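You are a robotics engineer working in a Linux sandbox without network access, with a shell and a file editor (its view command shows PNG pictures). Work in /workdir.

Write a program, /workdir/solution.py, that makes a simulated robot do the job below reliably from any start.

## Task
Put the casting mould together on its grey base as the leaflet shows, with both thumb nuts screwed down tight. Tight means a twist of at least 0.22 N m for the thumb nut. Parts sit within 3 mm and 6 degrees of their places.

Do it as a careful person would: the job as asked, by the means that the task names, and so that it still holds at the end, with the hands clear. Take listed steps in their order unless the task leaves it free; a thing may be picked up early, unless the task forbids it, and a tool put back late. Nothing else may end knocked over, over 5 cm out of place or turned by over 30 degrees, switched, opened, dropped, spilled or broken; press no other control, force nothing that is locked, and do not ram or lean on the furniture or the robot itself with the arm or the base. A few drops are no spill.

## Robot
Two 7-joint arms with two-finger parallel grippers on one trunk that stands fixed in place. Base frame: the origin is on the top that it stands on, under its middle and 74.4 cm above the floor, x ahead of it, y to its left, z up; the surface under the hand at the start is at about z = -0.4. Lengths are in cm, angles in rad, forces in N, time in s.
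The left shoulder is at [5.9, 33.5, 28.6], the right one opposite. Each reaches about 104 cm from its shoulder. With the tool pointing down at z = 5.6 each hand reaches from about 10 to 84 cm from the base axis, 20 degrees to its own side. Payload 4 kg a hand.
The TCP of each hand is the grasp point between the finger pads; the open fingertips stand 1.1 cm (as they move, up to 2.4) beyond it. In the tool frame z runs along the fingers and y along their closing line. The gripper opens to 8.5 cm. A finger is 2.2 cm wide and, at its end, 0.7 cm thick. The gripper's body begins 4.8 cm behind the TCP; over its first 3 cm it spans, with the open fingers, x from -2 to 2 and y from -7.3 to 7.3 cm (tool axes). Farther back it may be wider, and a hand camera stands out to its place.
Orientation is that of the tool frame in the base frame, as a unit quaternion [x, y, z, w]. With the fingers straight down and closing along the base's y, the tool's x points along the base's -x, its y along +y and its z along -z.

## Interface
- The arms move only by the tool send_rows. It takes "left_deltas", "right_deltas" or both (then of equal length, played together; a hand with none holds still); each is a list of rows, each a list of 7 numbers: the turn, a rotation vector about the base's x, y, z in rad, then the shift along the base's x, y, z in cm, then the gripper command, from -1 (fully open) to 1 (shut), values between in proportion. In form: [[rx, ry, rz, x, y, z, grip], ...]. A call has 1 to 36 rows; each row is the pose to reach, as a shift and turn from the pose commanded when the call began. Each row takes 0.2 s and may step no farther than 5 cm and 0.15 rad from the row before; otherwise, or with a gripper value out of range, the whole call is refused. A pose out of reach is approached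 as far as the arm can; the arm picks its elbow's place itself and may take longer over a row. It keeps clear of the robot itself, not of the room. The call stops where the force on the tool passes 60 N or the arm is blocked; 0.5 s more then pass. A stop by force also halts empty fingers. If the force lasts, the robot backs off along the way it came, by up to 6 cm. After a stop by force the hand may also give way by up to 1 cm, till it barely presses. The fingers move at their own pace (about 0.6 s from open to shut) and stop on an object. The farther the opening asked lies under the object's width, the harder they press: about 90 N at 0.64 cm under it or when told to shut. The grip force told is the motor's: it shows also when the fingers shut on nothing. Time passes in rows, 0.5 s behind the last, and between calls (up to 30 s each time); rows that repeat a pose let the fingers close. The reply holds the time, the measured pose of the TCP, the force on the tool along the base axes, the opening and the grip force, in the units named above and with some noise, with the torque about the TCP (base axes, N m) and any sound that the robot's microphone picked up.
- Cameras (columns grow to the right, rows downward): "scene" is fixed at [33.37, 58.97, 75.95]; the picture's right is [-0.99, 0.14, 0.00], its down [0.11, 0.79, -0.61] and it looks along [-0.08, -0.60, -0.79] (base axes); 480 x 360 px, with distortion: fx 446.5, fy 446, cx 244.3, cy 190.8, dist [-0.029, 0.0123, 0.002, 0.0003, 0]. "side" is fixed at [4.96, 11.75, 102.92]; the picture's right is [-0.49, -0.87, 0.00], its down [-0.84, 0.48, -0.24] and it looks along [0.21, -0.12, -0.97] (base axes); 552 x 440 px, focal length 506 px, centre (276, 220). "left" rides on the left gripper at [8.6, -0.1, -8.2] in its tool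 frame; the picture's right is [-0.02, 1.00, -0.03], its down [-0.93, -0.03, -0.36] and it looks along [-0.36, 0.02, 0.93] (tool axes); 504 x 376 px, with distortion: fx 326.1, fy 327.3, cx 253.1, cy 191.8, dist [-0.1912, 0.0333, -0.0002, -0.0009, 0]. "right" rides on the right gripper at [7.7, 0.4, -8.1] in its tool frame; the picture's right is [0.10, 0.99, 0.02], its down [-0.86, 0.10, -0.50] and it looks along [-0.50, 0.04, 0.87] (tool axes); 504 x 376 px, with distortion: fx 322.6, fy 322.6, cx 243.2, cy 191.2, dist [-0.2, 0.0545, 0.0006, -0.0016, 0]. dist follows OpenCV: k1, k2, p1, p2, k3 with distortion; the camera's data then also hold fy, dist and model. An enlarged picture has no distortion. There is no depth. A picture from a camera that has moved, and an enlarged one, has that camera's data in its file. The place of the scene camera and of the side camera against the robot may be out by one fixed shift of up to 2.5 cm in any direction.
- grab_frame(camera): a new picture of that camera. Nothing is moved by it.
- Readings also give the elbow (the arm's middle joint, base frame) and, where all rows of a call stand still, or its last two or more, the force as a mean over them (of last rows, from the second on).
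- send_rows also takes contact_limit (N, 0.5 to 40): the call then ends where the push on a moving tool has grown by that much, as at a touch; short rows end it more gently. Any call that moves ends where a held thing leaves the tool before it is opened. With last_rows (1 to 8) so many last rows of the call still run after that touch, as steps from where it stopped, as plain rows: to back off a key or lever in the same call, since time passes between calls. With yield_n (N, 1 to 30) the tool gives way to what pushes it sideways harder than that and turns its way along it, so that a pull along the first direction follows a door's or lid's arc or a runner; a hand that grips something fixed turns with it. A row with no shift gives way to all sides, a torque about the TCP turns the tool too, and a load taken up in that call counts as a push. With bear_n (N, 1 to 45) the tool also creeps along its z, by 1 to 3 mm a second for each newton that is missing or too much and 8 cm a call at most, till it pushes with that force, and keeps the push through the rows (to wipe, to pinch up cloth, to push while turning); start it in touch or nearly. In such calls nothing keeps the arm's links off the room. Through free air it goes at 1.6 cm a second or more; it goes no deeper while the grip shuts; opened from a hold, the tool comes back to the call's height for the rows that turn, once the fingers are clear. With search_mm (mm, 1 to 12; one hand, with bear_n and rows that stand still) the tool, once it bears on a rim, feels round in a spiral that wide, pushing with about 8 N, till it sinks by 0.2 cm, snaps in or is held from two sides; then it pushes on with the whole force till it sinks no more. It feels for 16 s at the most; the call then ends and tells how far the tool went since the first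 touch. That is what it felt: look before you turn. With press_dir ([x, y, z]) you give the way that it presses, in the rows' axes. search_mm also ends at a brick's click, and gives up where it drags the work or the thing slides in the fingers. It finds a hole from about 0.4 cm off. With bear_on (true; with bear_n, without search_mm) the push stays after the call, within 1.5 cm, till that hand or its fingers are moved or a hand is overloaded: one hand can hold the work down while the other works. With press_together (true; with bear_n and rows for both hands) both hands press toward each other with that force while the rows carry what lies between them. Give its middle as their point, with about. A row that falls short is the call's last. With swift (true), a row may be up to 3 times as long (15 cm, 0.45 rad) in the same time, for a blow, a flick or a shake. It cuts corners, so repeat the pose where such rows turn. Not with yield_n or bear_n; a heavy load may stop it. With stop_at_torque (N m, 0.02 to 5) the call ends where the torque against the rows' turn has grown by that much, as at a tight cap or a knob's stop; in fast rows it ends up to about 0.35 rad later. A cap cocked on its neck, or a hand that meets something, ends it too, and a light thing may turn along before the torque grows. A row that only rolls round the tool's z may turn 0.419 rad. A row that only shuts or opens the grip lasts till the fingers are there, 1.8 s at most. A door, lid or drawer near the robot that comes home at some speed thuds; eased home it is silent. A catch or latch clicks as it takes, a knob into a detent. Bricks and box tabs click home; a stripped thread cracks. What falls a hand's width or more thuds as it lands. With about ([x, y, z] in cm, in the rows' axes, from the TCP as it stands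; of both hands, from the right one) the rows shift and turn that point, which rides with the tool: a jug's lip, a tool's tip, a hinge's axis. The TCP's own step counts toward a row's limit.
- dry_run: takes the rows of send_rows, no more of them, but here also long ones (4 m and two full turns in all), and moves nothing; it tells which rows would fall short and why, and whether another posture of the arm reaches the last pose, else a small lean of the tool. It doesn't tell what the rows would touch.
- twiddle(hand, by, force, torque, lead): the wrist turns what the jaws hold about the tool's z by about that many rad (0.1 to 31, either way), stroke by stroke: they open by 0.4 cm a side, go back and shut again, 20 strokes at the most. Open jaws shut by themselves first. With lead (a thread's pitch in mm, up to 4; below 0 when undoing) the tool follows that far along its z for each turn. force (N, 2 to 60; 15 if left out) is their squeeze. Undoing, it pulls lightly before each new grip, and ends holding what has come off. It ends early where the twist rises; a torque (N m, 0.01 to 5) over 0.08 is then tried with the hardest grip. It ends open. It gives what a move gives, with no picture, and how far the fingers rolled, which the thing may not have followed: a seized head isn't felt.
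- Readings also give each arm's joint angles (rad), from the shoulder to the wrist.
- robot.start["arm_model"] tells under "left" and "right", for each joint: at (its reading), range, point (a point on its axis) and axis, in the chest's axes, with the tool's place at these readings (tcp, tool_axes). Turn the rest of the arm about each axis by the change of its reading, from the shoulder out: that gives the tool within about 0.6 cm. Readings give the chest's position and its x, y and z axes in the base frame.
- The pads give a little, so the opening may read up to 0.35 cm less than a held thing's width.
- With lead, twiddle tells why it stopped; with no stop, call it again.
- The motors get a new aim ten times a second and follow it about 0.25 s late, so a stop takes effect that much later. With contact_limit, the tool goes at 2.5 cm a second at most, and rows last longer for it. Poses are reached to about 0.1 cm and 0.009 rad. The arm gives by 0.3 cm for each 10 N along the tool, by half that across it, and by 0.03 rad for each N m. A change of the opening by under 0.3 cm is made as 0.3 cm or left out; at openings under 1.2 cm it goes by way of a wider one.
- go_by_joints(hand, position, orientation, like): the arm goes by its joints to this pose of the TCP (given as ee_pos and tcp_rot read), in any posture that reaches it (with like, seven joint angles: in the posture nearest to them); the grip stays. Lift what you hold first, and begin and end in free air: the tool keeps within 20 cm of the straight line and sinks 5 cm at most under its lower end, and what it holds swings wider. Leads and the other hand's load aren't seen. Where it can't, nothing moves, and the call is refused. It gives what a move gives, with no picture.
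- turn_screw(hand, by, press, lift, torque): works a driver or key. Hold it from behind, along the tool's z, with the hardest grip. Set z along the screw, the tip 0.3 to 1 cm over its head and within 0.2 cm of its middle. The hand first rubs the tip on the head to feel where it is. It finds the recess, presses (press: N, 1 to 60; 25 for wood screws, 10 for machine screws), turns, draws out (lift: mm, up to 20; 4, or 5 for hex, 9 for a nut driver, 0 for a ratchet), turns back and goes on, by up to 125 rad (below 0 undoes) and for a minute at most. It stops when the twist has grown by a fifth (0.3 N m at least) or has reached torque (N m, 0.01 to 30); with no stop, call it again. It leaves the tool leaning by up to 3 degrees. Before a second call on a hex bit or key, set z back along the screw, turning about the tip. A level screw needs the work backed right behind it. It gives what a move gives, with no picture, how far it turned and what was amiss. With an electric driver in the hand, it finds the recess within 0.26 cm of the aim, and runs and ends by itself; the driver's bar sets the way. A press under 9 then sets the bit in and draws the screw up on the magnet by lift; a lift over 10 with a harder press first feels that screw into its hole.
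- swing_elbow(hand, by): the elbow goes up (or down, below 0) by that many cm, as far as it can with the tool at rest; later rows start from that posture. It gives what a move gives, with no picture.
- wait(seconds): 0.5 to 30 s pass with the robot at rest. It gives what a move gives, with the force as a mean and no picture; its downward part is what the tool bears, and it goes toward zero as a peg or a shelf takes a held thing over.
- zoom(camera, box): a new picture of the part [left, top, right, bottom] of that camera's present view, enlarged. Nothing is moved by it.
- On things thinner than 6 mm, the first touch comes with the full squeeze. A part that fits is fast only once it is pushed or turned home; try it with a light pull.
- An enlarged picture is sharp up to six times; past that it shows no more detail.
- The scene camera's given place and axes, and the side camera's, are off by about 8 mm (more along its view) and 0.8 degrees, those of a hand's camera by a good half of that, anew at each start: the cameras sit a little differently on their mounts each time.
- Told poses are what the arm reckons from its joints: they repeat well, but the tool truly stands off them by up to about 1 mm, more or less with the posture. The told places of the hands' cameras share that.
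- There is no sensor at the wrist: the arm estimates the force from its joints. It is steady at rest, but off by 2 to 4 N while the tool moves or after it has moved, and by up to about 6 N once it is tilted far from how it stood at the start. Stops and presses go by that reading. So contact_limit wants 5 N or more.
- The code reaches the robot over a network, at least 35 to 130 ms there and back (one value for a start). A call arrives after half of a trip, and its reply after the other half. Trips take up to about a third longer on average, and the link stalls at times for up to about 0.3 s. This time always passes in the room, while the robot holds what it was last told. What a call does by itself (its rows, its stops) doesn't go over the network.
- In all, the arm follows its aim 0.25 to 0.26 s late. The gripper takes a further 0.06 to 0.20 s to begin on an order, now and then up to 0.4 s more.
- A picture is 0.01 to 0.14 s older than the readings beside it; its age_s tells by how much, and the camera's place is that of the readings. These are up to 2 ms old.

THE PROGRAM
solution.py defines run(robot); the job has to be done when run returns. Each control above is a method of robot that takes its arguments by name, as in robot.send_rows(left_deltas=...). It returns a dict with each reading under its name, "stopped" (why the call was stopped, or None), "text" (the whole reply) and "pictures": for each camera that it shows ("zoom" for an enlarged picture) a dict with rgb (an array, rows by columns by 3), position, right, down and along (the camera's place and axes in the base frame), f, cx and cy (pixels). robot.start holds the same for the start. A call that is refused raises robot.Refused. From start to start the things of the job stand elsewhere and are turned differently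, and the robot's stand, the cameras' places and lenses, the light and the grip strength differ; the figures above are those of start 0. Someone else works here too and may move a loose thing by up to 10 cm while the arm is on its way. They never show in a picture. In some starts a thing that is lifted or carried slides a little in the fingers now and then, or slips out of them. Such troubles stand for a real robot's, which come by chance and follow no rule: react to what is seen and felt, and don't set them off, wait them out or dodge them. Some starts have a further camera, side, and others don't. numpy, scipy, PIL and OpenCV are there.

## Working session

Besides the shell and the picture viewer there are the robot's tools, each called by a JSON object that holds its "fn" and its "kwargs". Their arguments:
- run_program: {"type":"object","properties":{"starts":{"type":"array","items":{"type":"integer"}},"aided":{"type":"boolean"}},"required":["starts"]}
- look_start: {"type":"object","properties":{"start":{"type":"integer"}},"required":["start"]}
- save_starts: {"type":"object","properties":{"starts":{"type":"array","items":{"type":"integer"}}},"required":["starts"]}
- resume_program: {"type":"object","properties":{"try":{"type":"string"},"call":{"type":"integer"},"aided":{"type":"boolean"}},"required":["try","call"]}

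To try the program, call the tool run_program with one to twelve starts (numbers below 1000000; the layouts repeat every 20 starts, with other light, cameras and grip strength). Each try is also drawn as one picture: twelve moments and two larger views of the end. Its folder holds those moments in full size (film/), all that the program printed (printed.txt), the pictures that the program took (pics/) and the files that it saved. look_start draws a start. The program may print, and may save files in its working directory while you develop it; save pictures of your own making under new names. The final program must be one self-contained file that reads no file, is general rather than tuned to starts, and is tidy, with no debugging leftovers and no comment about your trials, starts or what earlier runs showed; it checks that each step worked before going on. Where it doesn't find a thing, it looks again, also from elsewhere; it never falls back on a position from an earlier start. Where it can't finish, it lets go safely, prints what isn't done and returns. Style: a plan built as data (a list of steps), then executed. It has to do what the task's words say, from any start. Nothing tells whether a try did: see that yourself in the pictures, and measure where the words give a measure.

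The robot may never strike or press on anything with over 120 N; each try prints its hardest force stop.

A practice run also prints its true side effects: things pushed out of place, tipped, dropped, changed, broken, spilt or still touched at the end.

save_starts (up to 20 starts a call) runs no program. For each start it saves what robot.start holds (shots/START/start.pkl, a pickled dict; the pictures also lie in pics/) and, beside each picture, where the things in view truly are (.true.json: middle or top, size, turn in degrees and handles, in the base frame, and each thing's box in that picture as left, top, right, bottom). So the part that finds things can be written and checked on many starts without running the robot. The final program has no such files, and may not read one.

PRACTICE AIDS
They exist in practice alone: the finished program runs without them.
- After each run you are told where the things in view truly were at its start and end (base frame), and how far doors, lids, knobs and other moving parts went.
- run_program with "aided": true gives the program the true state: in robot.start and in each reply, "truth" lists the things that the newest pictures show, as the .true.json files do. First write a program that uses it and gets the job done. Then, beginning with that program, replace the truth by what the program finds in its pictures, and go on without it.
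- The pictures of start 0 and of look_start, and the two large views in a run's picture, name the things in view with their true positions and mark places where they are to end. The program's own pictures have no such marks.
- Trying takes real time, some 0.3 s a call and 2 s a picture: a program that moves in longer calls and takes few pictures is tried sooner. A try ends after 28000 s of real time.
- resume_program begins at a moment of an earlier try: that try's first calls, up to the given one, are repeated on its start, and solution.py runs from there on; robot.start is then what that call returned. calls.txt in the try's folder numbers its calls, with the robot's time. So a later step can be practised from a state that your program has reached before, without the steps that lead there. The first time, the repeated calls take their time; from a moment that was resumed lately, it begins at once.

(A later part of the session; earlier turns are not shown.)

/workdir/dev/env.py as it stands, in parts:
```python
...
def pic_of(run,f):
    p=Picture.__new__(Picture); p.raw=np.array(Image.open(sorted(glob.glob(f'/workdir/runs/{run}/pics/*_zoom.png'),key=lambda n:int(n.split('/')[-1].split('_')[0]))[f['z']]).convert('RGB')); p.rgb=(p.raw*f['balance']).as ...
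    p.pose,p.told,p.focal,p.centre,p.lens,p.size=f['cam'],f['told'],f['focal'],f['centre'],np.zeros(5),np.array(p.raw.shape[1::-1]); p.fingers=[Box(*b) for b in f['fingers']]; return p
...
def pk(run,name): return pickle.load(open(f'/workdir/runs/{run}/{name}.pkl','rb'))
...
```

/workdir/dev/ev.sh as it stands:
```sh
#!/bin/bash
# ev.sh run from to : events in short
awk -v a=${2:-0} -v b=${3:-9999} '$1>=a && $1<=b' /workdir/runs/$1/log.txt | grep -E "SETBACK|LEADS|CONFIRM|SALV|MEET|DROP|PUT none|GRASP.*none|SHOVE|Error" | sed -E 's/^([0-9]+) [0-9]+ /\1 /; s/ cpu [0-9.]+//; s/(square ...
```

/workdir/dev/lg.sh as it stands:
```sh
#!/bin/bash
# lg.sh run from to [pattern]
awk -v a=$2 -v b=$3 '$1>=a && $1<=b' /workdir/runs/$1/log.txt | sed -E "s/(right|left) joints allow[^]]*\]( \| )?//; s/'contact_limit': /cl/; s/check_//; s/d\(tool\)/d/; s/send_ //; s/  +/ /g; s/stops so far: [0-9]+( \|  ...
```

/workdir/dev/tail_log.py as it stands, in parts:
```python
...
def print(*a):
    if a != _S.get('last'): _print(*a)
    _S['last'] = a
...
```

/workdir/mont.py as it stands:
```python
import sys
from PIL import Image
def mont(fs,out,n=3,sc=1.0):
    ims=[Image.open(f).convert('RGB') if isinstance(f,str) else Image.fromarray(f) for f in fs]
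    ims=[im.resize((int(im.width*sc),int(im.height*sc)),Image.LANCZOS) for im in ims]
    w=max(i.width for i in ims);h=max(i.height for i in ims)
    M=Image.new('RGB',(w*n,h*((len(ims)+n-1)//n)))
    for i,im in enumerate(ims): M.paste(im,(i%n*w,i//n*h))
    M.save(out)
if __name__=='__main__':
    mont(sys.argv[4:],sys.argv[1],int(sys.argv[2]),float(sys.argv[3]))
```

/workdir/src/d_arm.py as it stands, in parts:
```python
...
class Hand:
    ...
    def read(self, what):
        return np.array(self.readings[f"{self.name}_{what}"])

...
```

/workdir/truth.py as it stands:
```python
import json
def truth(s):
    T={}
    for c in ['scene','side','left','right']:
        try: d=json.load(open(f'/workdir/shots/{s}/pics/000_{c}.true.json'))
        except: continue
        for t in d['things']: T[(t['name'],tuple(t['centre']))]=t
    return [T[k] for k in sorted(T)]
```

```bash
cd /workdir && R=runs/021_start; python3 mont.py v/a.png 4 0.8 ${R}7/c0117* ${R}7/c0186* ${R}10/c0125* ${R}11/c0824* ${R}11/c0073* ${R}9/c0613*; dev/lg.sh 021_start7 200 242 . 130 | grep -v "1x 0.00" | sed -E 's/ F [-0-9,]+ w/ w/'
```

```text
200 384 SETBACK the right arm refused go_by_joints: it found no way there; nothing moved
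200 384 RAISED go_by_joints 21.35,-28.18,14.36 w 4.14
200 384 PUT none cpu 0.0
200 384 PUT none cpu 0.0
200 384 MEET 2.08 left cost 0.00 (0.25) tilt 0 w 4.1 from 41.7,19.4,19.0 cpu 4.4
200 384 ROUTE 3 cpu 0.2
201 391 R go_by -> 33.16,-38.53,18.73 w 4.14 g 40 q 0.15,0.31,0.18,2.00,0.17,1.15,-1.62 dq 0.01 
202 395 R go_by -> 52.54,0.26,17.05 w 4.14 g 40 q 0.42,0.49,-0.23,1.92,0.24,0.18,-0.98 dq 0.02 
203 399 R go_by -> 25.38,35.10,21.42 w 4.14 g 40 q 0.65,1.01,-0.65,1.92,0.49,-0.89,-0.19 dq 0.01 
204 403 R go_by -> 44.54,7.45,18.16 w 4.14 g 39 q 0.19,1.13,-0.04,1.72,1.59,-1.60,0.53 dq 0.04 
206 408 L go_by -> 38.64,31.67,19.74 w 8.51 g 0 q -0.83,0.96,0.02,2.06,-0.96,1.60,-0.84 dq 0.02 
207 410 R 7x -2.58,10.69,0.73 -> 41.98,18.19,18.93 w 4.14 g 40 
209 410 fit held core 0.69/1.00 d -3,1,11 -12,-8,8
209 410 fit snap core 0.69/1.00 d 1,0,7 -0,-0,1
209 410 fit snap core 0.80/0.86 d -1,-1,1 4,0,-4
211 412 L 4x 1.80,-6.61,-0.37 -> 40.47,25.03,19.33 w 5.32 g 0 
213 412 fit held core 0.67/1.00 d 1,0,1 1,3,1
213 412 fit snap core 0.73/1.00 d 2,5,-2 0,1,-1
213 412 fit snap core 0.83/0.85 d -2,-1,1 4,0,-4
214 416 L 14x 0.87,-3.92,-0.22 {cl8} -> 41.31,21.08,19.11 w 5.32 g 0 T -0.23,0.04,-0.19 
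214 416 SINK -1,-5,-2 F 2,3,-0
217 421 R 5x 0.95,-3.90,-0.22 -> 42.95,14.23,18.75 w 5.13 g 0 
218 422 R 4x 1.61,-6.78,-0.49 -> 44.57,7.46,18.22 w 5.13 g 0 
219 424 L 5x -0.92,3.78,0.21 -> 40.43,24.98,19.30 w 4.10 g 40 
220 425 L 4x -1.72,6.74,0.41 -> 38.71,31.66,19.74 w 4.10 g 40 
220 425 PUT 0.73 34.6,2.9,2.7 cpu 0.2
220 425 ROUTE 1 cpu 0.1
221 430 R go_by -> 49.23,10.67,77.99 w 5.13 g 0 q 0.37,0.04,-0.21,1.51,1.12,-0.48,0.50 dq 0.04 
222 436 R go_by -> 34.95,-25.18,41.88 w 5.13 g 0 q 0.24,-0.10,-0.02,1.60,0.00,1.55,0.52 dq 0.02 
223 441 L go_by -> 34.58,2.94,13.64 w 4.10 g 39 q 0.83,0.46,0.03,1.87,-0.02,0.81,-1.66 dq 0.03 
225 446 R go_by -> 39.45,-13.56,20.57 w 8.51 g 0 q 0.07,0.30,0.01,2.07,-0.77,0.93,-0.30 dq 0.01 
226 446 fit l M 0.33/0.61 d -4,-37,-10 1,1,-2
227 446 fit r M 0.42/0.87 d -1,-70,0 0,0,-2
227 446 SETBACK the mould is not where it was
228 447 L 1x -0.00,-0.00,-0.03 -> 34.59,2.94,13.62 w 4.10 g 40 
228 447 PUT 0.19 15.0,0.0,0.4 cpu 0.2
229 450 L go_by -> 14.96,0.04,13.63 w 4.10 g 40 q 1.28,0.33,-0.02,2.10,0.00,0.71,-1.31 dq 0.02 
230 454 R go_by -> 23.50,-15.06,18.09 w 8.51 g 0 q 0.17,0.32,0.00,2.20,-0.55,1.11,-1.38 dq 0.00 
232 454 fit held core 0.74/1.00 d 2,2,-11 -2,-1,-1
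232 454 fit snap core 0.82/0.84 d 0,-1,1 -0,-1,1
232 454 fit snap core 0.70/1.00 d 0,1,0 1,0,-0
233 457 L 11x 0.02,-0.03,-10.43 -> 15.01,-0.05,3.16 w 4.10 g 40 
235 457 fit held core 0.56/1.00 d 3,-4,-2 15,32,4
235 457 fit snap core 0.88/0.85 d -1,-4,2 -0,-4,4
235 457 fit snap core 0.55/1.00 d -22,-4,17 -0,-0,0
236 458 L 2x 0.00,0.01,-0.60 -> 14.99,-0.05,2.54 w 4.10 g 40 
237 460 L 6x 0.00,0.02,-0.88 {cl8} -> 15.03,-0.04,2.12 w 4.10 g 39 T 0.04,0.10,0.22 stopped in row 6 (left hand): the forc
237 460 SINK 3,-3,44 stop F 0,0,1
239 462 L 4x 0.00,0.00,2.99 -> 15.00,-0.04,5.13 w 5.17 g 0 
240 464 L 5x -0.02,0.04,8.49 -> 15.01,0.09,13.59 w 5.17 g 0 
241 471 L go_by -> 22.30,58.17,41.85 w 5.17 g 0 q -0.94,-0.10,0.05,1.60,0.00,1.55,-1.32 dq 0.06 
242 473 R go_by -> 34.88,-25.17,41.91 w 8.51 g 0 q 0.23,-0.10,-0.03,1.60,-0.01,1.55,-1.38 dq 0.03 
242 473 END cpu 105
```

View /workdir/v/a.png

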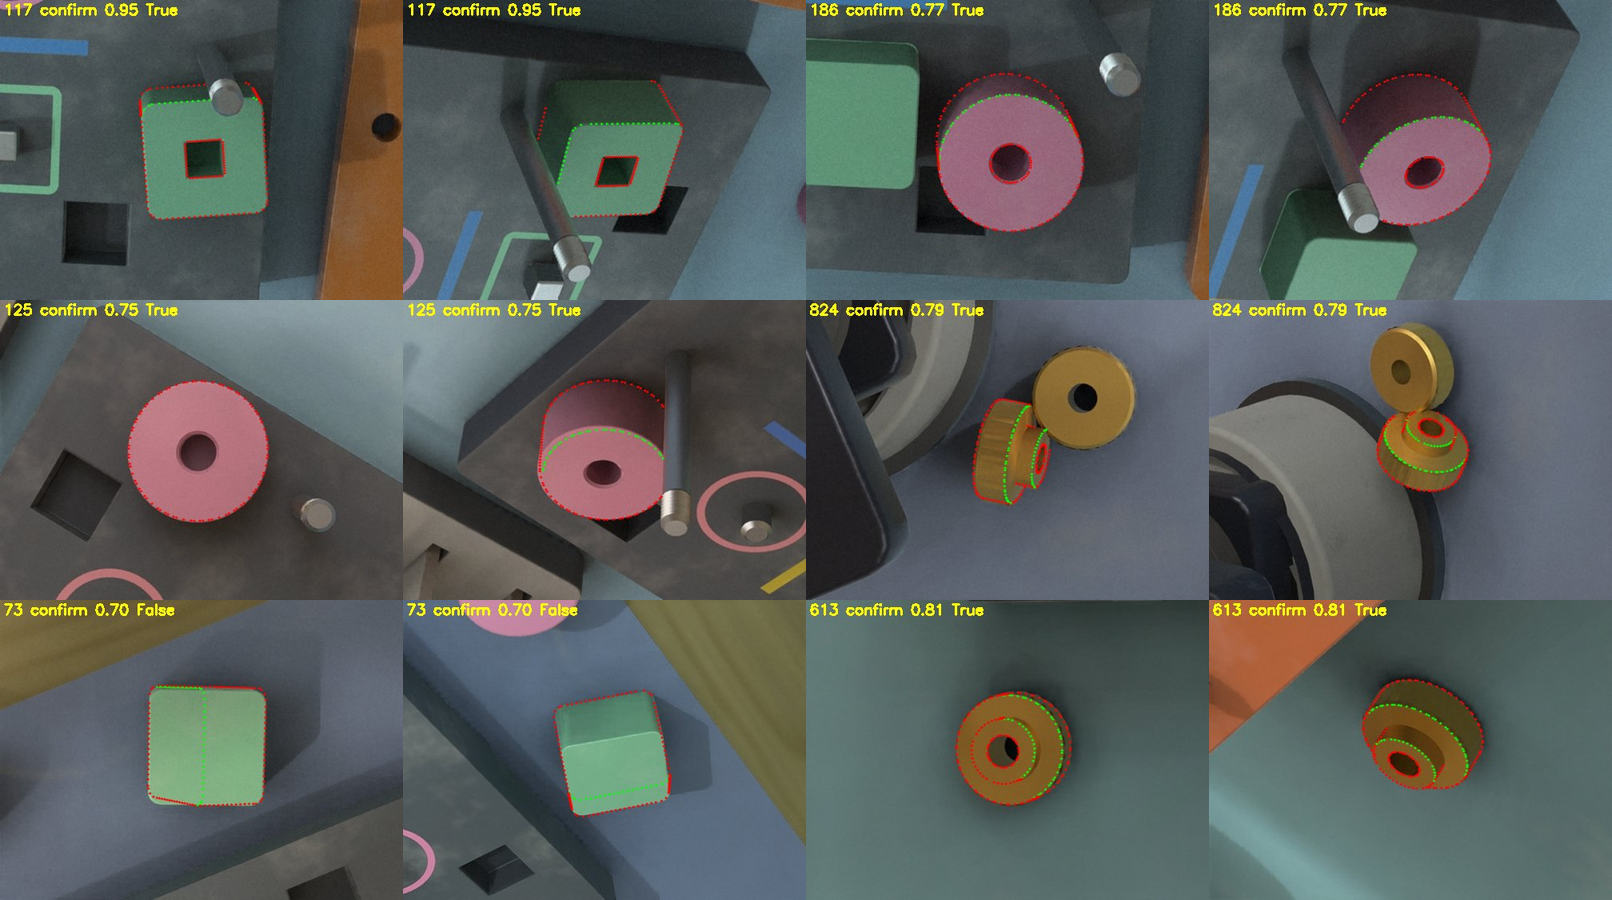

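```bash
cd /workdir && dev/ev.sh 021_start8 340 520 | cut -c1-2500; R=runs/021_start; grep -E "CONFIRM [0-9]|SETBACK" ${R}8/log.txt | tail -12 | cut -c1-120;  ls ${R}8/c0[34]* | sed 's/.*\///' | paste -sd' '; python3 mont.py v/a.png 4 0.8 $(ls ${R}8/c0[34]* | head -8)
```

```text
377 DROP wall 32.3,30.0,24.8|380 a wall slipped|382 LEADS wall at 37,27: 10 22.1,29.4,6.96 up 0.4,0.3,0.82|389 CONFIRM none 0.36/0.95/-11 0.36/1.00/-30|392 CONFIRM none 0.38/1.00/-11 0.44/1.00/3|393 LEADS wall at 31,27: 10 21.7,28.9,8.08 up 0.6,0.2,0.72|395 CONFIRM none 0.38/0.96/19 0.46/0.64/-3|397 CONFIRM none 0.37/0.64/-12 0.40/0.57/7|399 LEADS wall at 46,27: 10 48.0,17.3,3.79 up -0.1,-0.0,0.99|403 CONFIRM none 0.39/0.61/-1 0.42/0.62/7|406 CONFIRM none 0.58/0.78/35 0.54/0.76/38|408 LEADS wall at 31,41: 4 22.2,31.0,2.12 up 0.1,0.3,0.93|412 CONFIRM none 0.44/1.00/20 0.47/1.00/32|415 CONFIRM none 0.35/0.59/-14 0.36/0.64/-28|417 LEADS wall at 31,13: 11 28.3,19.9,8.12 up 0.5,0.2,0.83|420 CONFIRM none 0.33/1.00/-3 0.30/1.00/-5|424 CONFIRM none 0.32/1.00/-12 0.30/1.00/4|426 LEADS wall at 46,41: 5 31.2,38.0,3.87 up 0.3,0.1,0.93|431 CONFIRM none 0.32/0.93/-45 0.32/0.79/-34|436 CONFIRM none 0.00/0.00/11 0.00/0.00/11|438 LEADS wall at 46,13: 7 48.8,8.6,4.82 up -0.1,0.0,0.99|442 CONFIRM none 0.26/1.00/12 0.23/1.00/8|447 CONFIRM none 0.39/1.00/29 0.36/1.00/22|449 LEADS wall at 16,27: 13 20.1,28.8,5.27 up 0.8,-0.0,0.56|452 CONFIRM none 0.31/0.87/-33 0.30/0.88/-26|455 CONFIRM none 0.33/1.00/-45 0.38/1.00/-18|457 LEADS wall at 16,41: 10 21.4,31.0,4.41 up 0.2,-0.1,0.95|460 CONFIRM none 0.41/0.56/1 0.44/0.44/11|463 CONFIRM none 0.43/0.12/14 0.27/0.21/6|466 LEADS wall at 16,13: 8 20.7,24.7,6.77 up 0.9,0.0,-0.22|470 CONFIRM none 0.22/0.59/-37 0.27/0.57/-23|473 CONFIRM none 0.24/1.00/-63 0.35/1.00/-45|475 LEADS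 wall at 31,-1: 2 29.0,-12.9,7.45 up 0.8,-0.3,0.31|479 CONFIRM none 0.25/0.94/-81 0.29/0.95/-72|483 CONFIRM none 0.26/0.99/-86 0.26/1.00/-84|485 LEADS wall at 46,-2: 6 48.7,-3.8,5.50 up 0.0,0.0,1.00|488 CONFIRM none 0.38/1.00/8 0.38/1.00/19|492 CONFIRM none 0.40/0.97/-4 0.36/0.97/-7|494 LEADS wall at 16,-1: 2 19.7,-10.8,6.11 up 0.6,-0.1,0.76|498 CONFIRM none 0.12/1.00/-94 0.15/1.00/-86|502 CONFIRM none 0.11/0.96/-109 0.13/0.96/-89|504 LEADS wall at 1,27: 8 -3.3,20.9,10.81 up 0.0,-0.1,0.99|508 CONFIRM none 0.21/1.00/-39 0.22/1.00/-26|512 CONFIRM none 0.18/1.00/-67 0.25/1.00/-55|514 LEADS wall at 1,42: 3 -3.9,31.6,6.96 up -0.3,0.2,0.93|518 CONFIRM none 0.12/1.00/-51 0.13/1.00/-44|520 LEADS wall at 1,13: 13 -2.4,20.6,8.12 up 0.3,-0.3,0.87
171 336 SETBACK a round core slipped out of the fingers
178 348 CONFIRM 41.79,-3.83,1.48 up 1.00,-0.00,0.00 0.91/1.00/115 0.51/1.00/30 cpu 2.4
259 485 SETBACK a corner post slipped out of the fingers
266 503 CONFIRM 38.90,-5.43,2.68 up -0.00,0.00,1.00 0.96/1.00/125 0.95/1.00/124 cpu 1.3
380 704 SETBACK a mould wall slipped out of the fingers
693 1529 CONFIRM 43.60,31.63,2.78 up 0.13,-0.02,-0.99 0.57/0.47/43 0.68/0.40/50 cpu 1.0
708 1559 SETBACK a mould wall can't be reached
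798 1772 CONFIRM 50.78,1.11,3.41 up -0.01,0.86,0.51 0.70/0.30/34 0.71/0.44/38 cpu 2.7
798 1772 SETBACK a mould wall can't be reached
920 2087 SETBACK the right arm refused go_by_joints: it found no way there; nothing moved
990 2260 CONFIRM 43.51,32.09,5.30 up -0.00,0.00,-1.00 0.63/0.75/45 0.64/0.75/41 cpu 1.8
992 2266 SETBACK a mould wall is not where it was
c0389_348.jpg c0389_349.jpg c0392_360.jpg c0392_361.jpg c0395_394.jpg c0395_395.jpg c0397_406.jpg c0397_407.jpg c0403_430.jpg c0403_431.jpg c0406_440.jpg c0406_441.jpg c0412_471.jpg c0412_472.jpg c0415_479.jpg c0415_480.jpg c0420_508.jpg c0420_509.jpg c0424_520.jpg c0424_521.jpg c0431_539.jpg c0431_540.jpg c0436_549.jpg c0436_550.jpg c0442_569.jpg c0442_570.jpg c0447_577.jpg c0447_578.jpg c0452_614.jpg c0452_615.jpg c0455_624.jpg c0455_625.jpg c0460_662.jpg c0460_663.jpg c0463_670.jpg c0463_671.jpg c0470_701.jpg c0470_702.jpg c0473_711.jpg c0473_712.jpg c0479_741.jpg c0479_742.jpg c0483_749.jpg c0483_750.jpg c0488_773.jpg c0488_774.jpg c0492_783.jpg c0492_784.jpg c0498_813.jpg c0498_814.jpg
```

View /workdir/v/a.png

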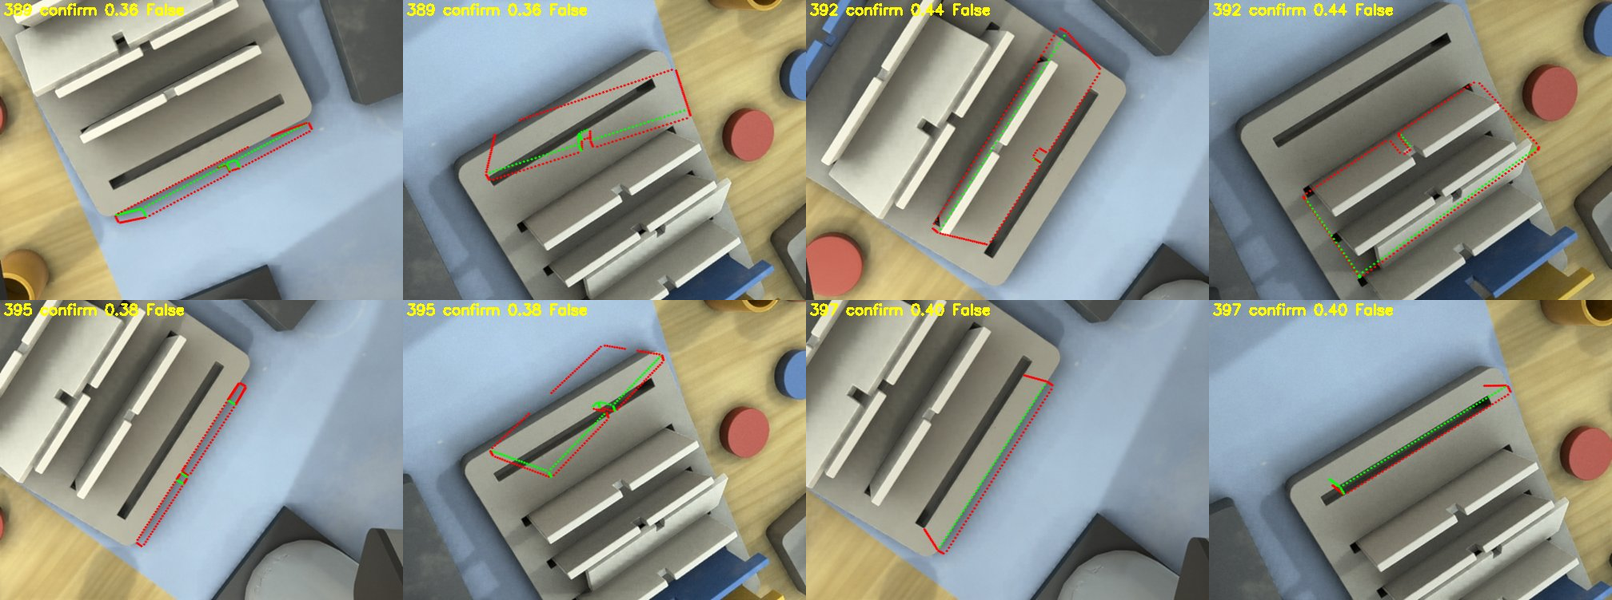

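```bash
cd /workdir && cat > dev/t.py <<'E'
exec(open('/workdir/dev/env.py').read())
D=pk('021_start8','leads_382'); print([t for t in D['truth'] if 'wall' in t['name']][0])
ims=[]
for n in (382,393,408,417):
    D=pk('021_start8','leads_%d'%n); ims.append(pic_of('021_start8',D['pic']).raw)
print([i.shape for i in ims])
Image.fromarray(np.vstack([np.hstack(ims[:2]),np.hstack(ims[2:])])).save('/workdir/v/a.png')
E
python3 dev/t.py; dev/ev.sh 021_start5 | cut -c1-3000
```

```text
{'name': 'mould wall', 'centre': [31.4, 31.6, 3.2], 'size': [11.9, 0.5, 5.3], 'yaw': 95.0, 'tilt': 47, 'foot_top_z': [1.2, 5.2]}
[(376, 504, 3), (376, 504, 3), (376, 504, 3), (376, 504, 3)]
82 a core is not where it was|87 LEADS core at 4,-24: 21 -4.4,-26.9,0.70 up 0.0,-0.0,1.00|90 CONFIRM -4.3,-26.8,0.95 up -0.0,0.0,1.00 0.93/1.00/101 0.65/1.00/51|181 DROP post 29.7,8.0,14.6|184 a post slipped|186 LEADS post at 29,8: 15 30.8,10.5,3.17 up 1.0,0.0,0.01|192 CONFIRM 30.8,10.6,3.09 up 0.0,1.0,0.00 0.96/0.93/130 0.96/0.93/129|357 DROP wall 25.4,11.1,13.9|360 a wall slipped|364 LEADS wall at 23,8: 15 22.6,14.2,4.60 up -0.0,-1.0,-0.00|367 CONFIRM 22.6,14.2,4.78 up 0.0,-1.0,-0.00 0.99/0.60/129 0.84/0.60/96|-|-|367 SALVAGE wall right cost 1.52 (1.40) tilt 90 w 5.3 from 22.6,14.2,4.8|-|-|376 MEET 2.01 left cost 0.00 (0.11) tilt 0 w 0.5 from 36.8,15.3,20.2|378 the right arm refused|-|-|378 MEET 1.71 left cost 0.00 (0.20) tilt 0 w 0.5 from 40.5,9.7,14.3|380 the right arm refused|-|-|380 MEET 1.81 left cost 0.00 (0.27) tilt 0 w 0.5 from 23.0,19.2,18.9|449 a blue divider slipped|455 LEADS blue divider at 39,38: 9 39.0,37.3,3.19 up -0.0,-0.0,1.00|458 CONFIRM 39.0,37.4,3.18 up 0.0,-0.0,1.00 0.91/0.68/133 0.73/0.57/91|467 a blue divider slipped|472 LEADS blue divider at 39,37: 7 39.4,37.1,3.05 up -0.0,0.1,0.99|475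 CONFIRM 39.3,37.2,3.15 up -0.0,0.1,0.98 0.92/0.72/148 0.71/0.58/68|485 DROP blue divider 24.7,15.4,13.9|488 a blue divider slipped|490 LEADS blue divider at 23,15: 2 24.8,14.2,5.18 up 0.0,-0.0,1.00|496 CONFIRM none 0.27/0.81/0 0.31/0.79/25|498 LEADS blue divider at 24,21: 7 23.4,14.7,5.68 up 0.3,0.2,0.91|501 CONFIRM none 0.29/0.86/19 0.26/0.84/28|503 CONFIRM none 0.59/0.61/43 0.66/0.44/38|505 LEADS blue divider at 23,7: 7 24.0,15.9,8.67 up 0.2,0.2,0.94|508 CONFIRM none 0.55/0.99/75 0.45/0.92/30|512 CONFIRM none 0.23/0.77/-32 0.23/0.67/-8|514 LEADS blue divider at 9,22: 0 |516 LEADS blue divider at 8,8: 0 |518 LEADS blue divider at 39,21: 5 21.6,15.0,3.55 up -0.1,0.0,0.99|522 CONFIRM none 0.27/0.63/-27 0.31/0.79/-49|526 CONFIRM 24.5,15.9,8.67 up 0.2,0.0,0.96 0.93/0.97/181 0.68/0.90/80|589 DROP collar 20.9,-6.7,12.2|592 a collar slipped|595 LEADS collar at 21,-3: 5 20.2,-9.8,1.55 up 0.0,-0.0,1.00|598 CONFIRM 20.2,-9.8,1.45 up 0.0,-0.0,1.00 0.97/0.99/322 0.97/0.98/283|778 the left arm refused
```

View /workdir/v/a.png

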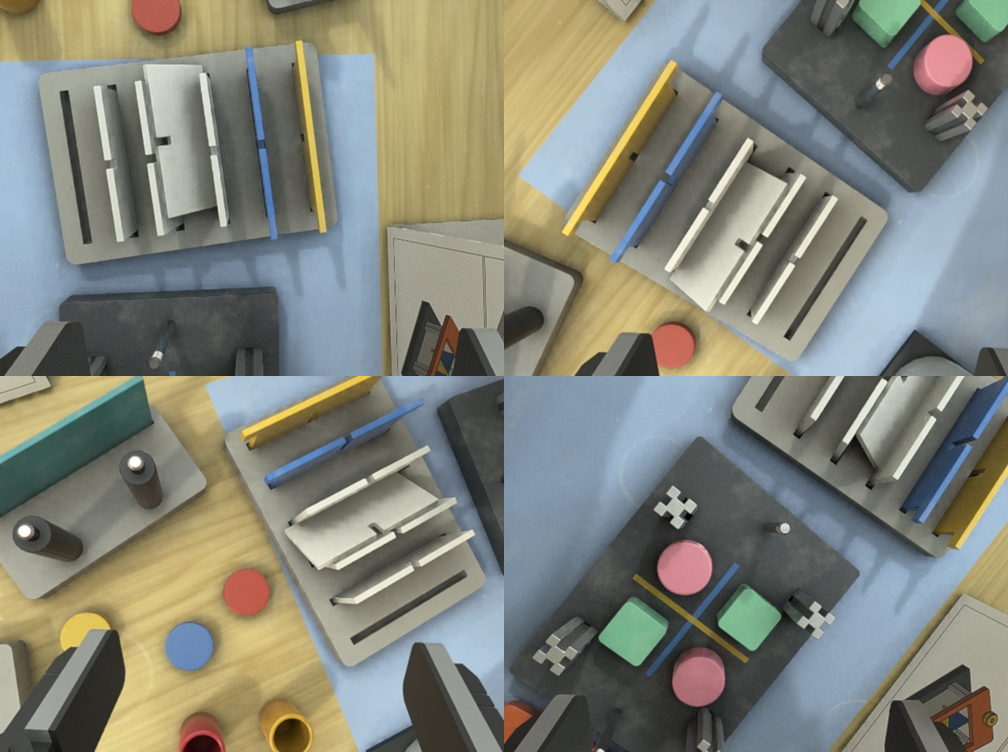

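```bash
cd /workdir && wc -l src/*.py dev/*.py && cat build.sh && cat src/a_geom.py src/b_kit.py
```

```text
   238 src/a_geom.py
   144 src/b_kit.py
   166 src/c_vision.py
   266 src/d_arm.py
   194 src/e_find.py
   452 src/f_scene.py
   603 src/g_job.py
     8 dev/confirm_test.py
    56 dev/dims.py
    47 dev/env.py
     5 dev/leads_test.py
    67 dev/m0.py
    67 dev/mock.py
     9 dev/pfit.py
    29 dev/plan_test.py
    11 dev/sinks.py
    11 dev/survey_test.py
     7 dev/t.py
    19 dev/t2.py
    10 dev/t3.py
    20 dev/t4.py
    20 dev/t_.py
    16 dev/tail_drop.py
    57 dev/tail_gather.py
   136 dev/tail_log.py
    18 dev/tail_res0.py
    15 dev/tail_x.py
  2691 total
#!/bin/bash
cd /workdir; cat src/*.py "$@" > solution.py
"""Puts the casting mould together on its base, in the order of the leaflet.

The hand cameras are calibrated on the marks printed on the base. Each part is found
by fitting its edge model to pictures, is measured again in the fingers right over its
seat, is lowered by feel, and is looked at once more after it is let go.
Lengths are in cm, angles in rad, forces in N; a pose is a 4 x 4 matrix.
"""
import itertools
from collections import namedtuple
from dataclasses import dataclass

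import cv2
import numpy as np
from scipy.fft import irfft2, rfft2
from scipy.optimize import least_squares
from scipy.spatial import KDTree
from scipy.spatial.transform import Rotation

HANDS = ("left", "right")
X, Y, Z = np.eye(3)
PI = np.pi


# ---------------------------------------------------------------- poses

def shift(*offset):
    pose = np.eye(4)
    pose[:3, 3] = np.ravel(offset)
    return pose


def turn(vector):
    pose = np.eye(4)
    pose[:3, :3] = cv2.Rodrigues(np.array(vector, float))[0]
    return pose


def inverse(pose):
    return np.linalg.inv(pose)


def apply(pose, points):
    return points @ pose[:3, :3].T + pose[:3, 3]


def unit(vectors):
    return vectors / np.maximum(np.linalg.norm(vectors, axis=-1, keepdims=True), 1e-9)


def make_pose(position, axes):
    pose = shift(position)
    pose[:3, :3] = Rotation.from_matrix(np.transpose(axes)).as_matrix()
    return pose


def pointing(position, target):
    """A pose whose z points at the target."""
    along = unit(np.subtract(target, position, dtype=float))
    right = unit(np.cross(along, (1, 0.13, 0.07)))
    return make_pose(position, [right, np.cross(along, right), along])


def difference(start, end):
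    """The shift and the turn from one pose to another, in the axes they are given in."""
    rotation = Rotation.from_matrix(end[:3, :3] @ start[:3, :3].T)
    return np.r_[end[:3, 3] - start[:3, 3], rotation.as_rotvec()]


def moved(pose, change):
    """The pose after a change as difference() gives it."""
    result = turn(change[3:]) @ pose
    result[:3, 3] = pose[:3, 3] + change[:3]
    return result


def raised(pose, height):
    return shift(0, 0, height) @ pose


def scaled(pose, scale):
    return shift(pose[:3, 3] * (scale - 1)) @ pose


def distance(one, other):
    return np.linalg.norm(one[:3, 3] - other[:3, 3])


def angle(one, other):
    return np.linalg.norm(difference(one, other)[3:])


def yaw_of(pose):
    return np.arctan2(pose[1, 0], pose[0, 0])


# ---------------------------------------------------------------- solids

class Box(namedtuple("Box", "pose half corner")):
    """A box whose edges along its z are rounded by `corner`."""

    def at(self, pose):
        return Box(pose @ self.pose, self.half, self.corner)

    def gap(self, points):
        """Signed distance of points from the surface."""
        out = np.abs((points - self.pose[:3, 3]) @ self.pose[:3, :3]) - self.half
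        flat = out[:, :2] + self.corner
        side = np.hypot(*np.maximum(flat, 0).T) + np.minimum(flat.max(1), 0) - self.corner
        return (np.hypot(np.maximum(side, 0), np.maximum(out[:, 2], 0))
                + np.minimum(np.maximum(side, out[:, 2]), 0))

    def hides(self, points, eye, grow):
        """Which points the box, grown by so much, hides from the eye."""
        start = (points - self.pose[:3, 3]) @ self.pose[:3, :3]
        ray = (eye - points) @ self.pose[:3, :3] + 1e-12
        half = self.half + grow
        near, far = (-half - start) / ray, (half - start) / ray
        enter = np.maximum(np.minimum(near, far).max(1), 0)
        leave = np.minimum(np.maximum(near, far).min(1), 1)
        if not self.corner:
            return enter < leave
        start, ray = start[:, :2], ray[:, :2]
        deepest = start + np.clip(-(start * ray).sum(1) / (ray * ray).sum(1), enter, leave)[:, None] * ray
        out = np.maximum(np.abs(deepest) - self.half[:2] + self.corner, 0)
        return (enter < leave) & (np.hypot(*out.T) < self.corner + grow)


def box(xs, ys, zs, corner=0.0):
    ends = np.array([xs, ys, zs], float)
    return Box(shift(ends.mean(1)), np.abs(ends[:, 1] - ends[:, 0]) / 2, corner)


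def column(x, y, radius, zs):
    return box((x - radius, x + radius), (y - radius, y + radius), zs, radius)


# ---------------------------------------------------------------- edge models
# An edge sample is a row of: point, tangent, the two faces' normals, the edge's radius.

def rectangle(half_x, half_y, corner=0.0, middle=(0, 0)):
    """An outline, counter-clockwise."""
    points = []
    for quarter, signs in enumerate(((1, 1), (-1, 1), (-1, -1), (1, -1))):
        for a in (quarter + np.linspace(0, 1, 7 if corner else 1)) * PI / 2:
            points.append(np.multiply(signs, (half_x - corner, half_y - corner))
                          + corner * np.array([np.cos(a), np.sin(a)]))
    return np.array(points) + middle


def circle(radius, middle=(0, 0), count=48):
    a = np.arange(count) * 2 * PI / count
    return radius * np.c_[np.cos(a), np.sin(a)] + middle


def sides(outline):
    """The start, length, direction and outward normal of each side of an outline."""
    starts = np.c_[outline, np.zeros(len(outline))]
    spans = np.roll(starts, -1, 0) - starts
    return list(zip(starts, np.linalg.norm(spans, axis=1), unit(spans), np.cross(unit(spans), Z)))


def rim(outline, z, step, facing=1, radius=0.0, flat=False):
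    """Samples round a level outline; a flat one is seen from every side, like print."""
    rows, owed = [], 0.5
    for start, length, along, outward in sides(outline):
        owed += length / step
        count, owed = int(owed), owed % 1
        for i in range(count):
            point = start + along * length * (i + 1) / (count + 1) + z * Z
            rows.append(np.r_[point, along, facing * Z, -facing * Z if flat else outward, radius])
    return rows


def prism(outline, bottom, top, step, radius):
    """Samples of all edges of an outline drawn out along z."""
    rows = rim(outline, top, step, 1, radius) + rim(outline, bottom, step, -1, radius)
    faces = sides(outline)
    for (*_, before), (start, _, _, after) in zip(faces[-1:] + faces, faces):
        rounded = radius if np.cross(before, after)[2] > 0.9 else 0.0
        for z in np.linspace(bottom, top, max(int((top - bottom) / step), 4) + 3)[1:-1]:
            rows.append(np.r_[start + z * Z, Z, before, after, rounded])
    return rows


def stood_up(rows):
    """Samples of a plate drawn in the x-y plane, stood upright."""
    rows = np.array(rows)
    vectors = rows[:, :12].reshape(-1, 3) @ turn(PI / 2 * X)[:3, :3].T
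    return list(np.c_[vectors.reshape(-1, 12), rows[:, 12]])


def mirrored(right_half):
    right_half = np.array(right_half, float)
    return np.r_[right_half, right_half[::-1] * (-1, 1)]


class Shape:
    """Edge samples and solid boxes of a thing, scaled to the size of this kit."""

    def __init__(self, edges, boxes, scale=1.0):
        edges = np.array(edges)
        self.points, self.radii = edges[:, :3] * scale, edges[:, 12:] * scale
        self.tangents, self.first, self.second = edges[:, 3:6], edges[:, 6:9], edges[:, 9:12]
        self.boxes = [Box(scaled(b.pose, scale), b.half * scale, b.corner * scale) for b in boxes]
        self.half = np.abs(self.points).max(0)
        self.reach = np.linalg.norm(self.points, axis=1).max()

    def edges(self, pose):
        turned = [vectors @ pose[:3, :3].T for vectors in (self.tangents, self.first, self.second)]
        return np.hstack([apply(pose, self.points), *turned, self.radii])

    def solids(self, pose):
        return [b.at(pose) for b in self.boxes]

    def unlike(self, pose):
        """The shape with only those edges that it would not have at another pose."""
        apart = KDTree(apply(pose, self.points)).query(self.points)[0] > 0.2
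        return Shape(self.edges(np.eye(4))[apart], self.boxes)

    def contour(self, pose, eye):
        """The points, tangents and weights of the edges that show from the eye."""
        eye = apply(inverse(pose), eye)
        view = unit(eye - self.points)
        first, second = (self.first * view).sum(1) > 0, (self.second * view).sum(1) > 0
        outline = first != second
        keep = outline | (first & ((self.first * self.second).sum(1) < 0.5))
        outline, view, tangents = outline[keep], view[keep], self.tangents[keep]
        points, outward = self.points[keep], (self.first + self.second)[keep]
        shown = np.linalg.norm(np.cross(tangents, view), axis=1) > 0.2
        for b in self.boxes:
            shown &= ~b.hides(points, eye, -0.015)
        across = unit(np.cross(tangents, view))
        across *= np.sign((across * outward).sum(1))[:, None]
        bulge = np.where(outline[:, None], across, unit(outward))
        points = points + self.radii[keep] * (bulge - outward)
        return (apply(pose, points[shown]), tangents[shown] @ pose[:3, :3].T,
                np.where(outline, 1.0, 0.25)[shown])


# ---------------------------------------------------------------- the kit
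# Proportions of the parts. The kit's size is one factor on them, measured at each start.
# A part's origin is its middle; the base's is the middle of its top, with x along the studs.

BASE_THICKNESS, STUD_X, STUD_TOP, PEG_TOP = 1.8, 7.568, 5.525, 0.79
CORE_AT, POST_AT, WALL_TOP, COLLAR_TOP = 2.45, 4.9, 4.0, 4.8
RACK_FLOOR, RACK_TOP = 0.64, 1.36
CORE_HALF, NUT_RADIUS, NUT_HALF, NUT_TRAVEL, PITCH = 0.9, 1.21, 0.64, 0.55, 0.1
BOTH = (1, -1)


def base_model():
    edges = prism(rectangle(9.25, 6.84, 0.5), -BASE_THICKNESS, 0, 0.7, 0.07)
    marks = [rectangle(4.512, 0.191), rectangle(0.191, 4.512)]
    boxes = [box((-9.25, 9.25), (-6.84, 6.84), (-BASE_THICKNESS, 0), 0.5)]
    for i in BOTH:
        ring, square, stud = (i * CORE_AT, i * CORE_AT), (i * CORE_AT, -i * CORE_AT), (i * STUD_X, 0)
        marks += [circle(1.559, ring), circle(1.339, ring),
                  rectangle(1.433, 1.433, 0.26, square), rectangle(1.2125, 1.2125, 0, square)]
        marks += [rectangle(0.845, 0.845, 0, (i * POST_AT, j * POST_AT)) for j in BOTH]
        edges += prism(circle(0.3, stud, 24), 0, STUD_TOP - 0.08, 0.3, 0.0)
        boxes += [column(*stud, 0.3, (0, STUD_TOP)), column(*ring, 0.4, (0, PEG_TOP)),
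                  column(*square, 0.4, (0, PEG_TOP))]
    return edges + [row for mark in marks for row in rim(mark, 0, 0.35, flat=True)], boxes


def round_core_model():
    edges = [row for row in prism(circle(1.6), -CORE_HALF, CORE_HALF, 0.12, 0.02) if row[2] < 0.65]
    edges += rim(circle(1.6), CORE_HALF, 0.12, 1, 0.3) + rim(circle(0.45), -CORE_HALF, 0.07, flat=True)
    return edges, [column(0, 0, 1.6, (-CORE_HALF, CORE_HALF))]


def square_core_model():
    edges = prism(rectangle(1.45, 1.45, 0.32), -CORE_HALF, CORE_HALF, 0.14, 0.08)
    edges += rim(rectangle(0.45, 0.45), -CORE_HALF, 0.07, flat=True)
    return edges, [box((-1.45, 1.45), (-1.45, 1.45), (-CORE_HALF, CORE_HALF), 0.32)]


def post_model():
    face = np.array([(0.8, -0.25), (0.4, -0.25), (0.4, 0.25), (0.8, 0.25), (0.8, 0.8)])
    outline = np.vstack([face @ turn(i * PI / 2 * Z)[:2, :2].T for i in range(4)])
    ribs = [box((0.25 * i, 0.8 * i), (0.25 * j, 0.8 * j), (-2.5, 2.5)) for i in BOTH for j in BOTH]
    edges = prism(outline, -2.5, 2.5, 0.3, 0.035)
    edges += rim(outline, 2.5, 0.17, 1, 0.035) + rim(outline, -2.5, 0.17, -1, 0.035)
    return edges, ribs + [box((-0.4, 0.4), (-0.4, 0.4), (-2.5, 2.5))]


def plate_model(right_half, blocks):
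    boxes = [box((i * x0, i * x1), (-0.2, 0.2), zs) for x0, x1, *zs in blocks
             for i in (BOTH if x0 > 0 else (1,))]
    return stood_up(prism(mirrored(right_half), -0.2, 0.2, 0.18, 0.035)), boxes


def wall_model():
    return plate_model([(4.45, -2), (4.45, 2), (0.25, 2), (0.25, 1.05)],
                       [(-4.45, 4.45, -2, 1.05), (0.25, 4.45, -2, 2)])


def blue_divider_model():
    return plate_model([(4.65, -2), (4.65, 1.11), (5.63, 1.11), (5.63, 2), (0.26, 2), (0.26, -0.04)],
                       [(-4.65, 4.65, -2, -0.04), (0.26, 4.65, -2, 2), (0.26, 5.63, 1.11, 2)])


def yellow_divider_model():
    return plate_model([(0.26, 0.04), (0.26, -2), (4.65, -2), (4.65, 1.11), (5.63, 1.11), (5.63, 2)],
                       [(-4.65, 4.65, 0.04, 2), (0.26, 4.65, -2, 2), (-5.63, 5.63, 1.11, 2)])


def collar_model():
    edges = prism(rectangle(8.68, 5.865, 0.66), -0.4, 0.4, 0.35, 0.04)
    edges += prism(rectangle(4.585, 4.585)[::-1], -0.4, 0.4, 0.35, 0.04)
    boxes = []
    for i in BOTH:
        edges += rim(circle(0.38, (i * STUD_X, 0)), 0.4, 0.12, flat=True)
        boxes += [box((4.585 * i, 8.68 * i), (-5.865, 5.865), (-0.4, 0.4)),
                  box((-8, 8), (4.585 * i, 5.865 * i), (-0.4, 0.4))]
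    return edges, boxes


def nut_model():
    head, boss = (-0.16, NUT_HALF), (-NUT_HALF, 0)
    edges = prism(circle(NUT_RADIUS), *head, 0.1, 0.08) + prism(circle(0.7), *boss, 0.1, 0.0)
    edges += [row for i in BOTH for row in rim(circle(0.35), i * NUT_HALF, 0.06, flat=True)]
    return edges, [column(0, 0, NUT_RADIUS, head), column(0, 0, 0.7, boss)]


@dataclass(frozen=True)
class Colour:
    """Ranges of hue (degrees), saturation and brightness, with the base's grey at 90."""
    hue: tuple = (0, 360)
    saturation: tuple = (0, 1)
    brightness: float = 0

    def mask(self, rgb):
        hue, saturation, value = cv2.split(cv2.cvtColor(rgb, cv2.COLOR_RGB2HSV))
        return (((hue - self.hue[0]) % 360 <= self.hue[1] - self.hue[0]) & (value > self.brightness)
                & (saturation >= self.saturation[0]) & (saturation <= self.saturation[1]))


Pinch = namedtuple("Pinch", "pose width")


def pinches(points, width, count=1, attitude=np.eye(4)):
    """Places to grip a part, with the fingers pointing down it and closing in `count` directions."""
    return [Pinch(attitude @ shift(point) @ turn(2 * PI * i / count * Z) @ turn(PI * Y), width)
            for point in points for i in range(count)]


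@dataclass(frozen=True, eq=False)
class Kind:
    """A sort of part."""
    name: str
    model: object
    colour: Colour
    turns: int          # in how many turns about its z it looks the same; 0 for all
    pinches: list
    entry: float        # how far it slides into its seat
    plate: bool = False
    reversible: bool = False


FLIP = turn(PI * X)
# A plate that has fallen may also be taken across its edges, by its foot or by an end.
FALLEN_PLATE = (pinches([(2.9, 0, 0), (-2.9, 0, 0), (1.5, 0, 0), (-1.5, 0, 0)], 4.0, 2, turn(PI / 2 * X))
                + pinches([(2, 0, 1.2)], 0.4, 2, FLIP) + pinches([(0, 0, 3.7)], 0.4, 2, turn(PI / 2 * Y)))
MAT = Colour((165, 260), (0.08, 1))
ROUND_CORE = Kind("round core", round_core_model, Colour((315, 358), (0.22, 0.6)), 0,
                  pinches([(0, 0, 0.25)], 3.2), PEG_TOP)
SQUARE_CORE = Kind("square core", square_core_model, Colour((85, 165), (0.12, 0.6)), 4,
                   pinches([(0, 0, 0.25)], 2.9), PEG_TOP)
POST = Kind("corner post", post_model, Colour(saturation=(0, 0.35), brightness=70), 4,
            pinches([(0, 0, 1.5)], 1.6), 1.0, reversible=True)
WALL = Kind("mould wall", wall_model, Colour(saturation=(0, 0.17), brightness=135), 2,
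            pinches([(0, 0, 1.2), (2, 0, 1.2), (-2, 0, 1.2)], 0.4), WALL_TOP, plate=True)
BLUE_DIVIDER = Kind("blue divider", blue_divider_model, Colour((200, 240), (0.34, 1)), 2,
                    pinches([(0, 0, 1.2), (2, 0, 1.2), (-2, 0, 1.2)], 0.4), WALL_TOP, plate=True)
YELLOW_DIVIDER = Kind("yellow divider", yellow_divider_model, Colour((34, 62), (0.38, 1), 120), 2,
                      pinches([(2, 0, 1.2)], 0.4, 2), WALL_TOP, plate=True)
COLLAR = Kind("pouring collar", collar_model, Colour((8, 35), (0.42, 1)), 2,
              pinches([(0, 5.225, 0)], 1.28, 2), STUD_TOP - WALL_TOP, reversible=True)
NUT = Kind("thumb nut", nut_model, Colour((28, 62), (0.4, 1)), 0,
           pinches([(0, 0, 0.45)], 2 * NUT_RADIUS), STUD_TOP - COLLAR_TOP - NUT_TRAVEL)
KINDS = (COLLAR, WALL, BLUE_DIVIDER, YELLOW_DIVIDER, ROUND_CORE, SQUARE_CORE, NUT, POST)
```

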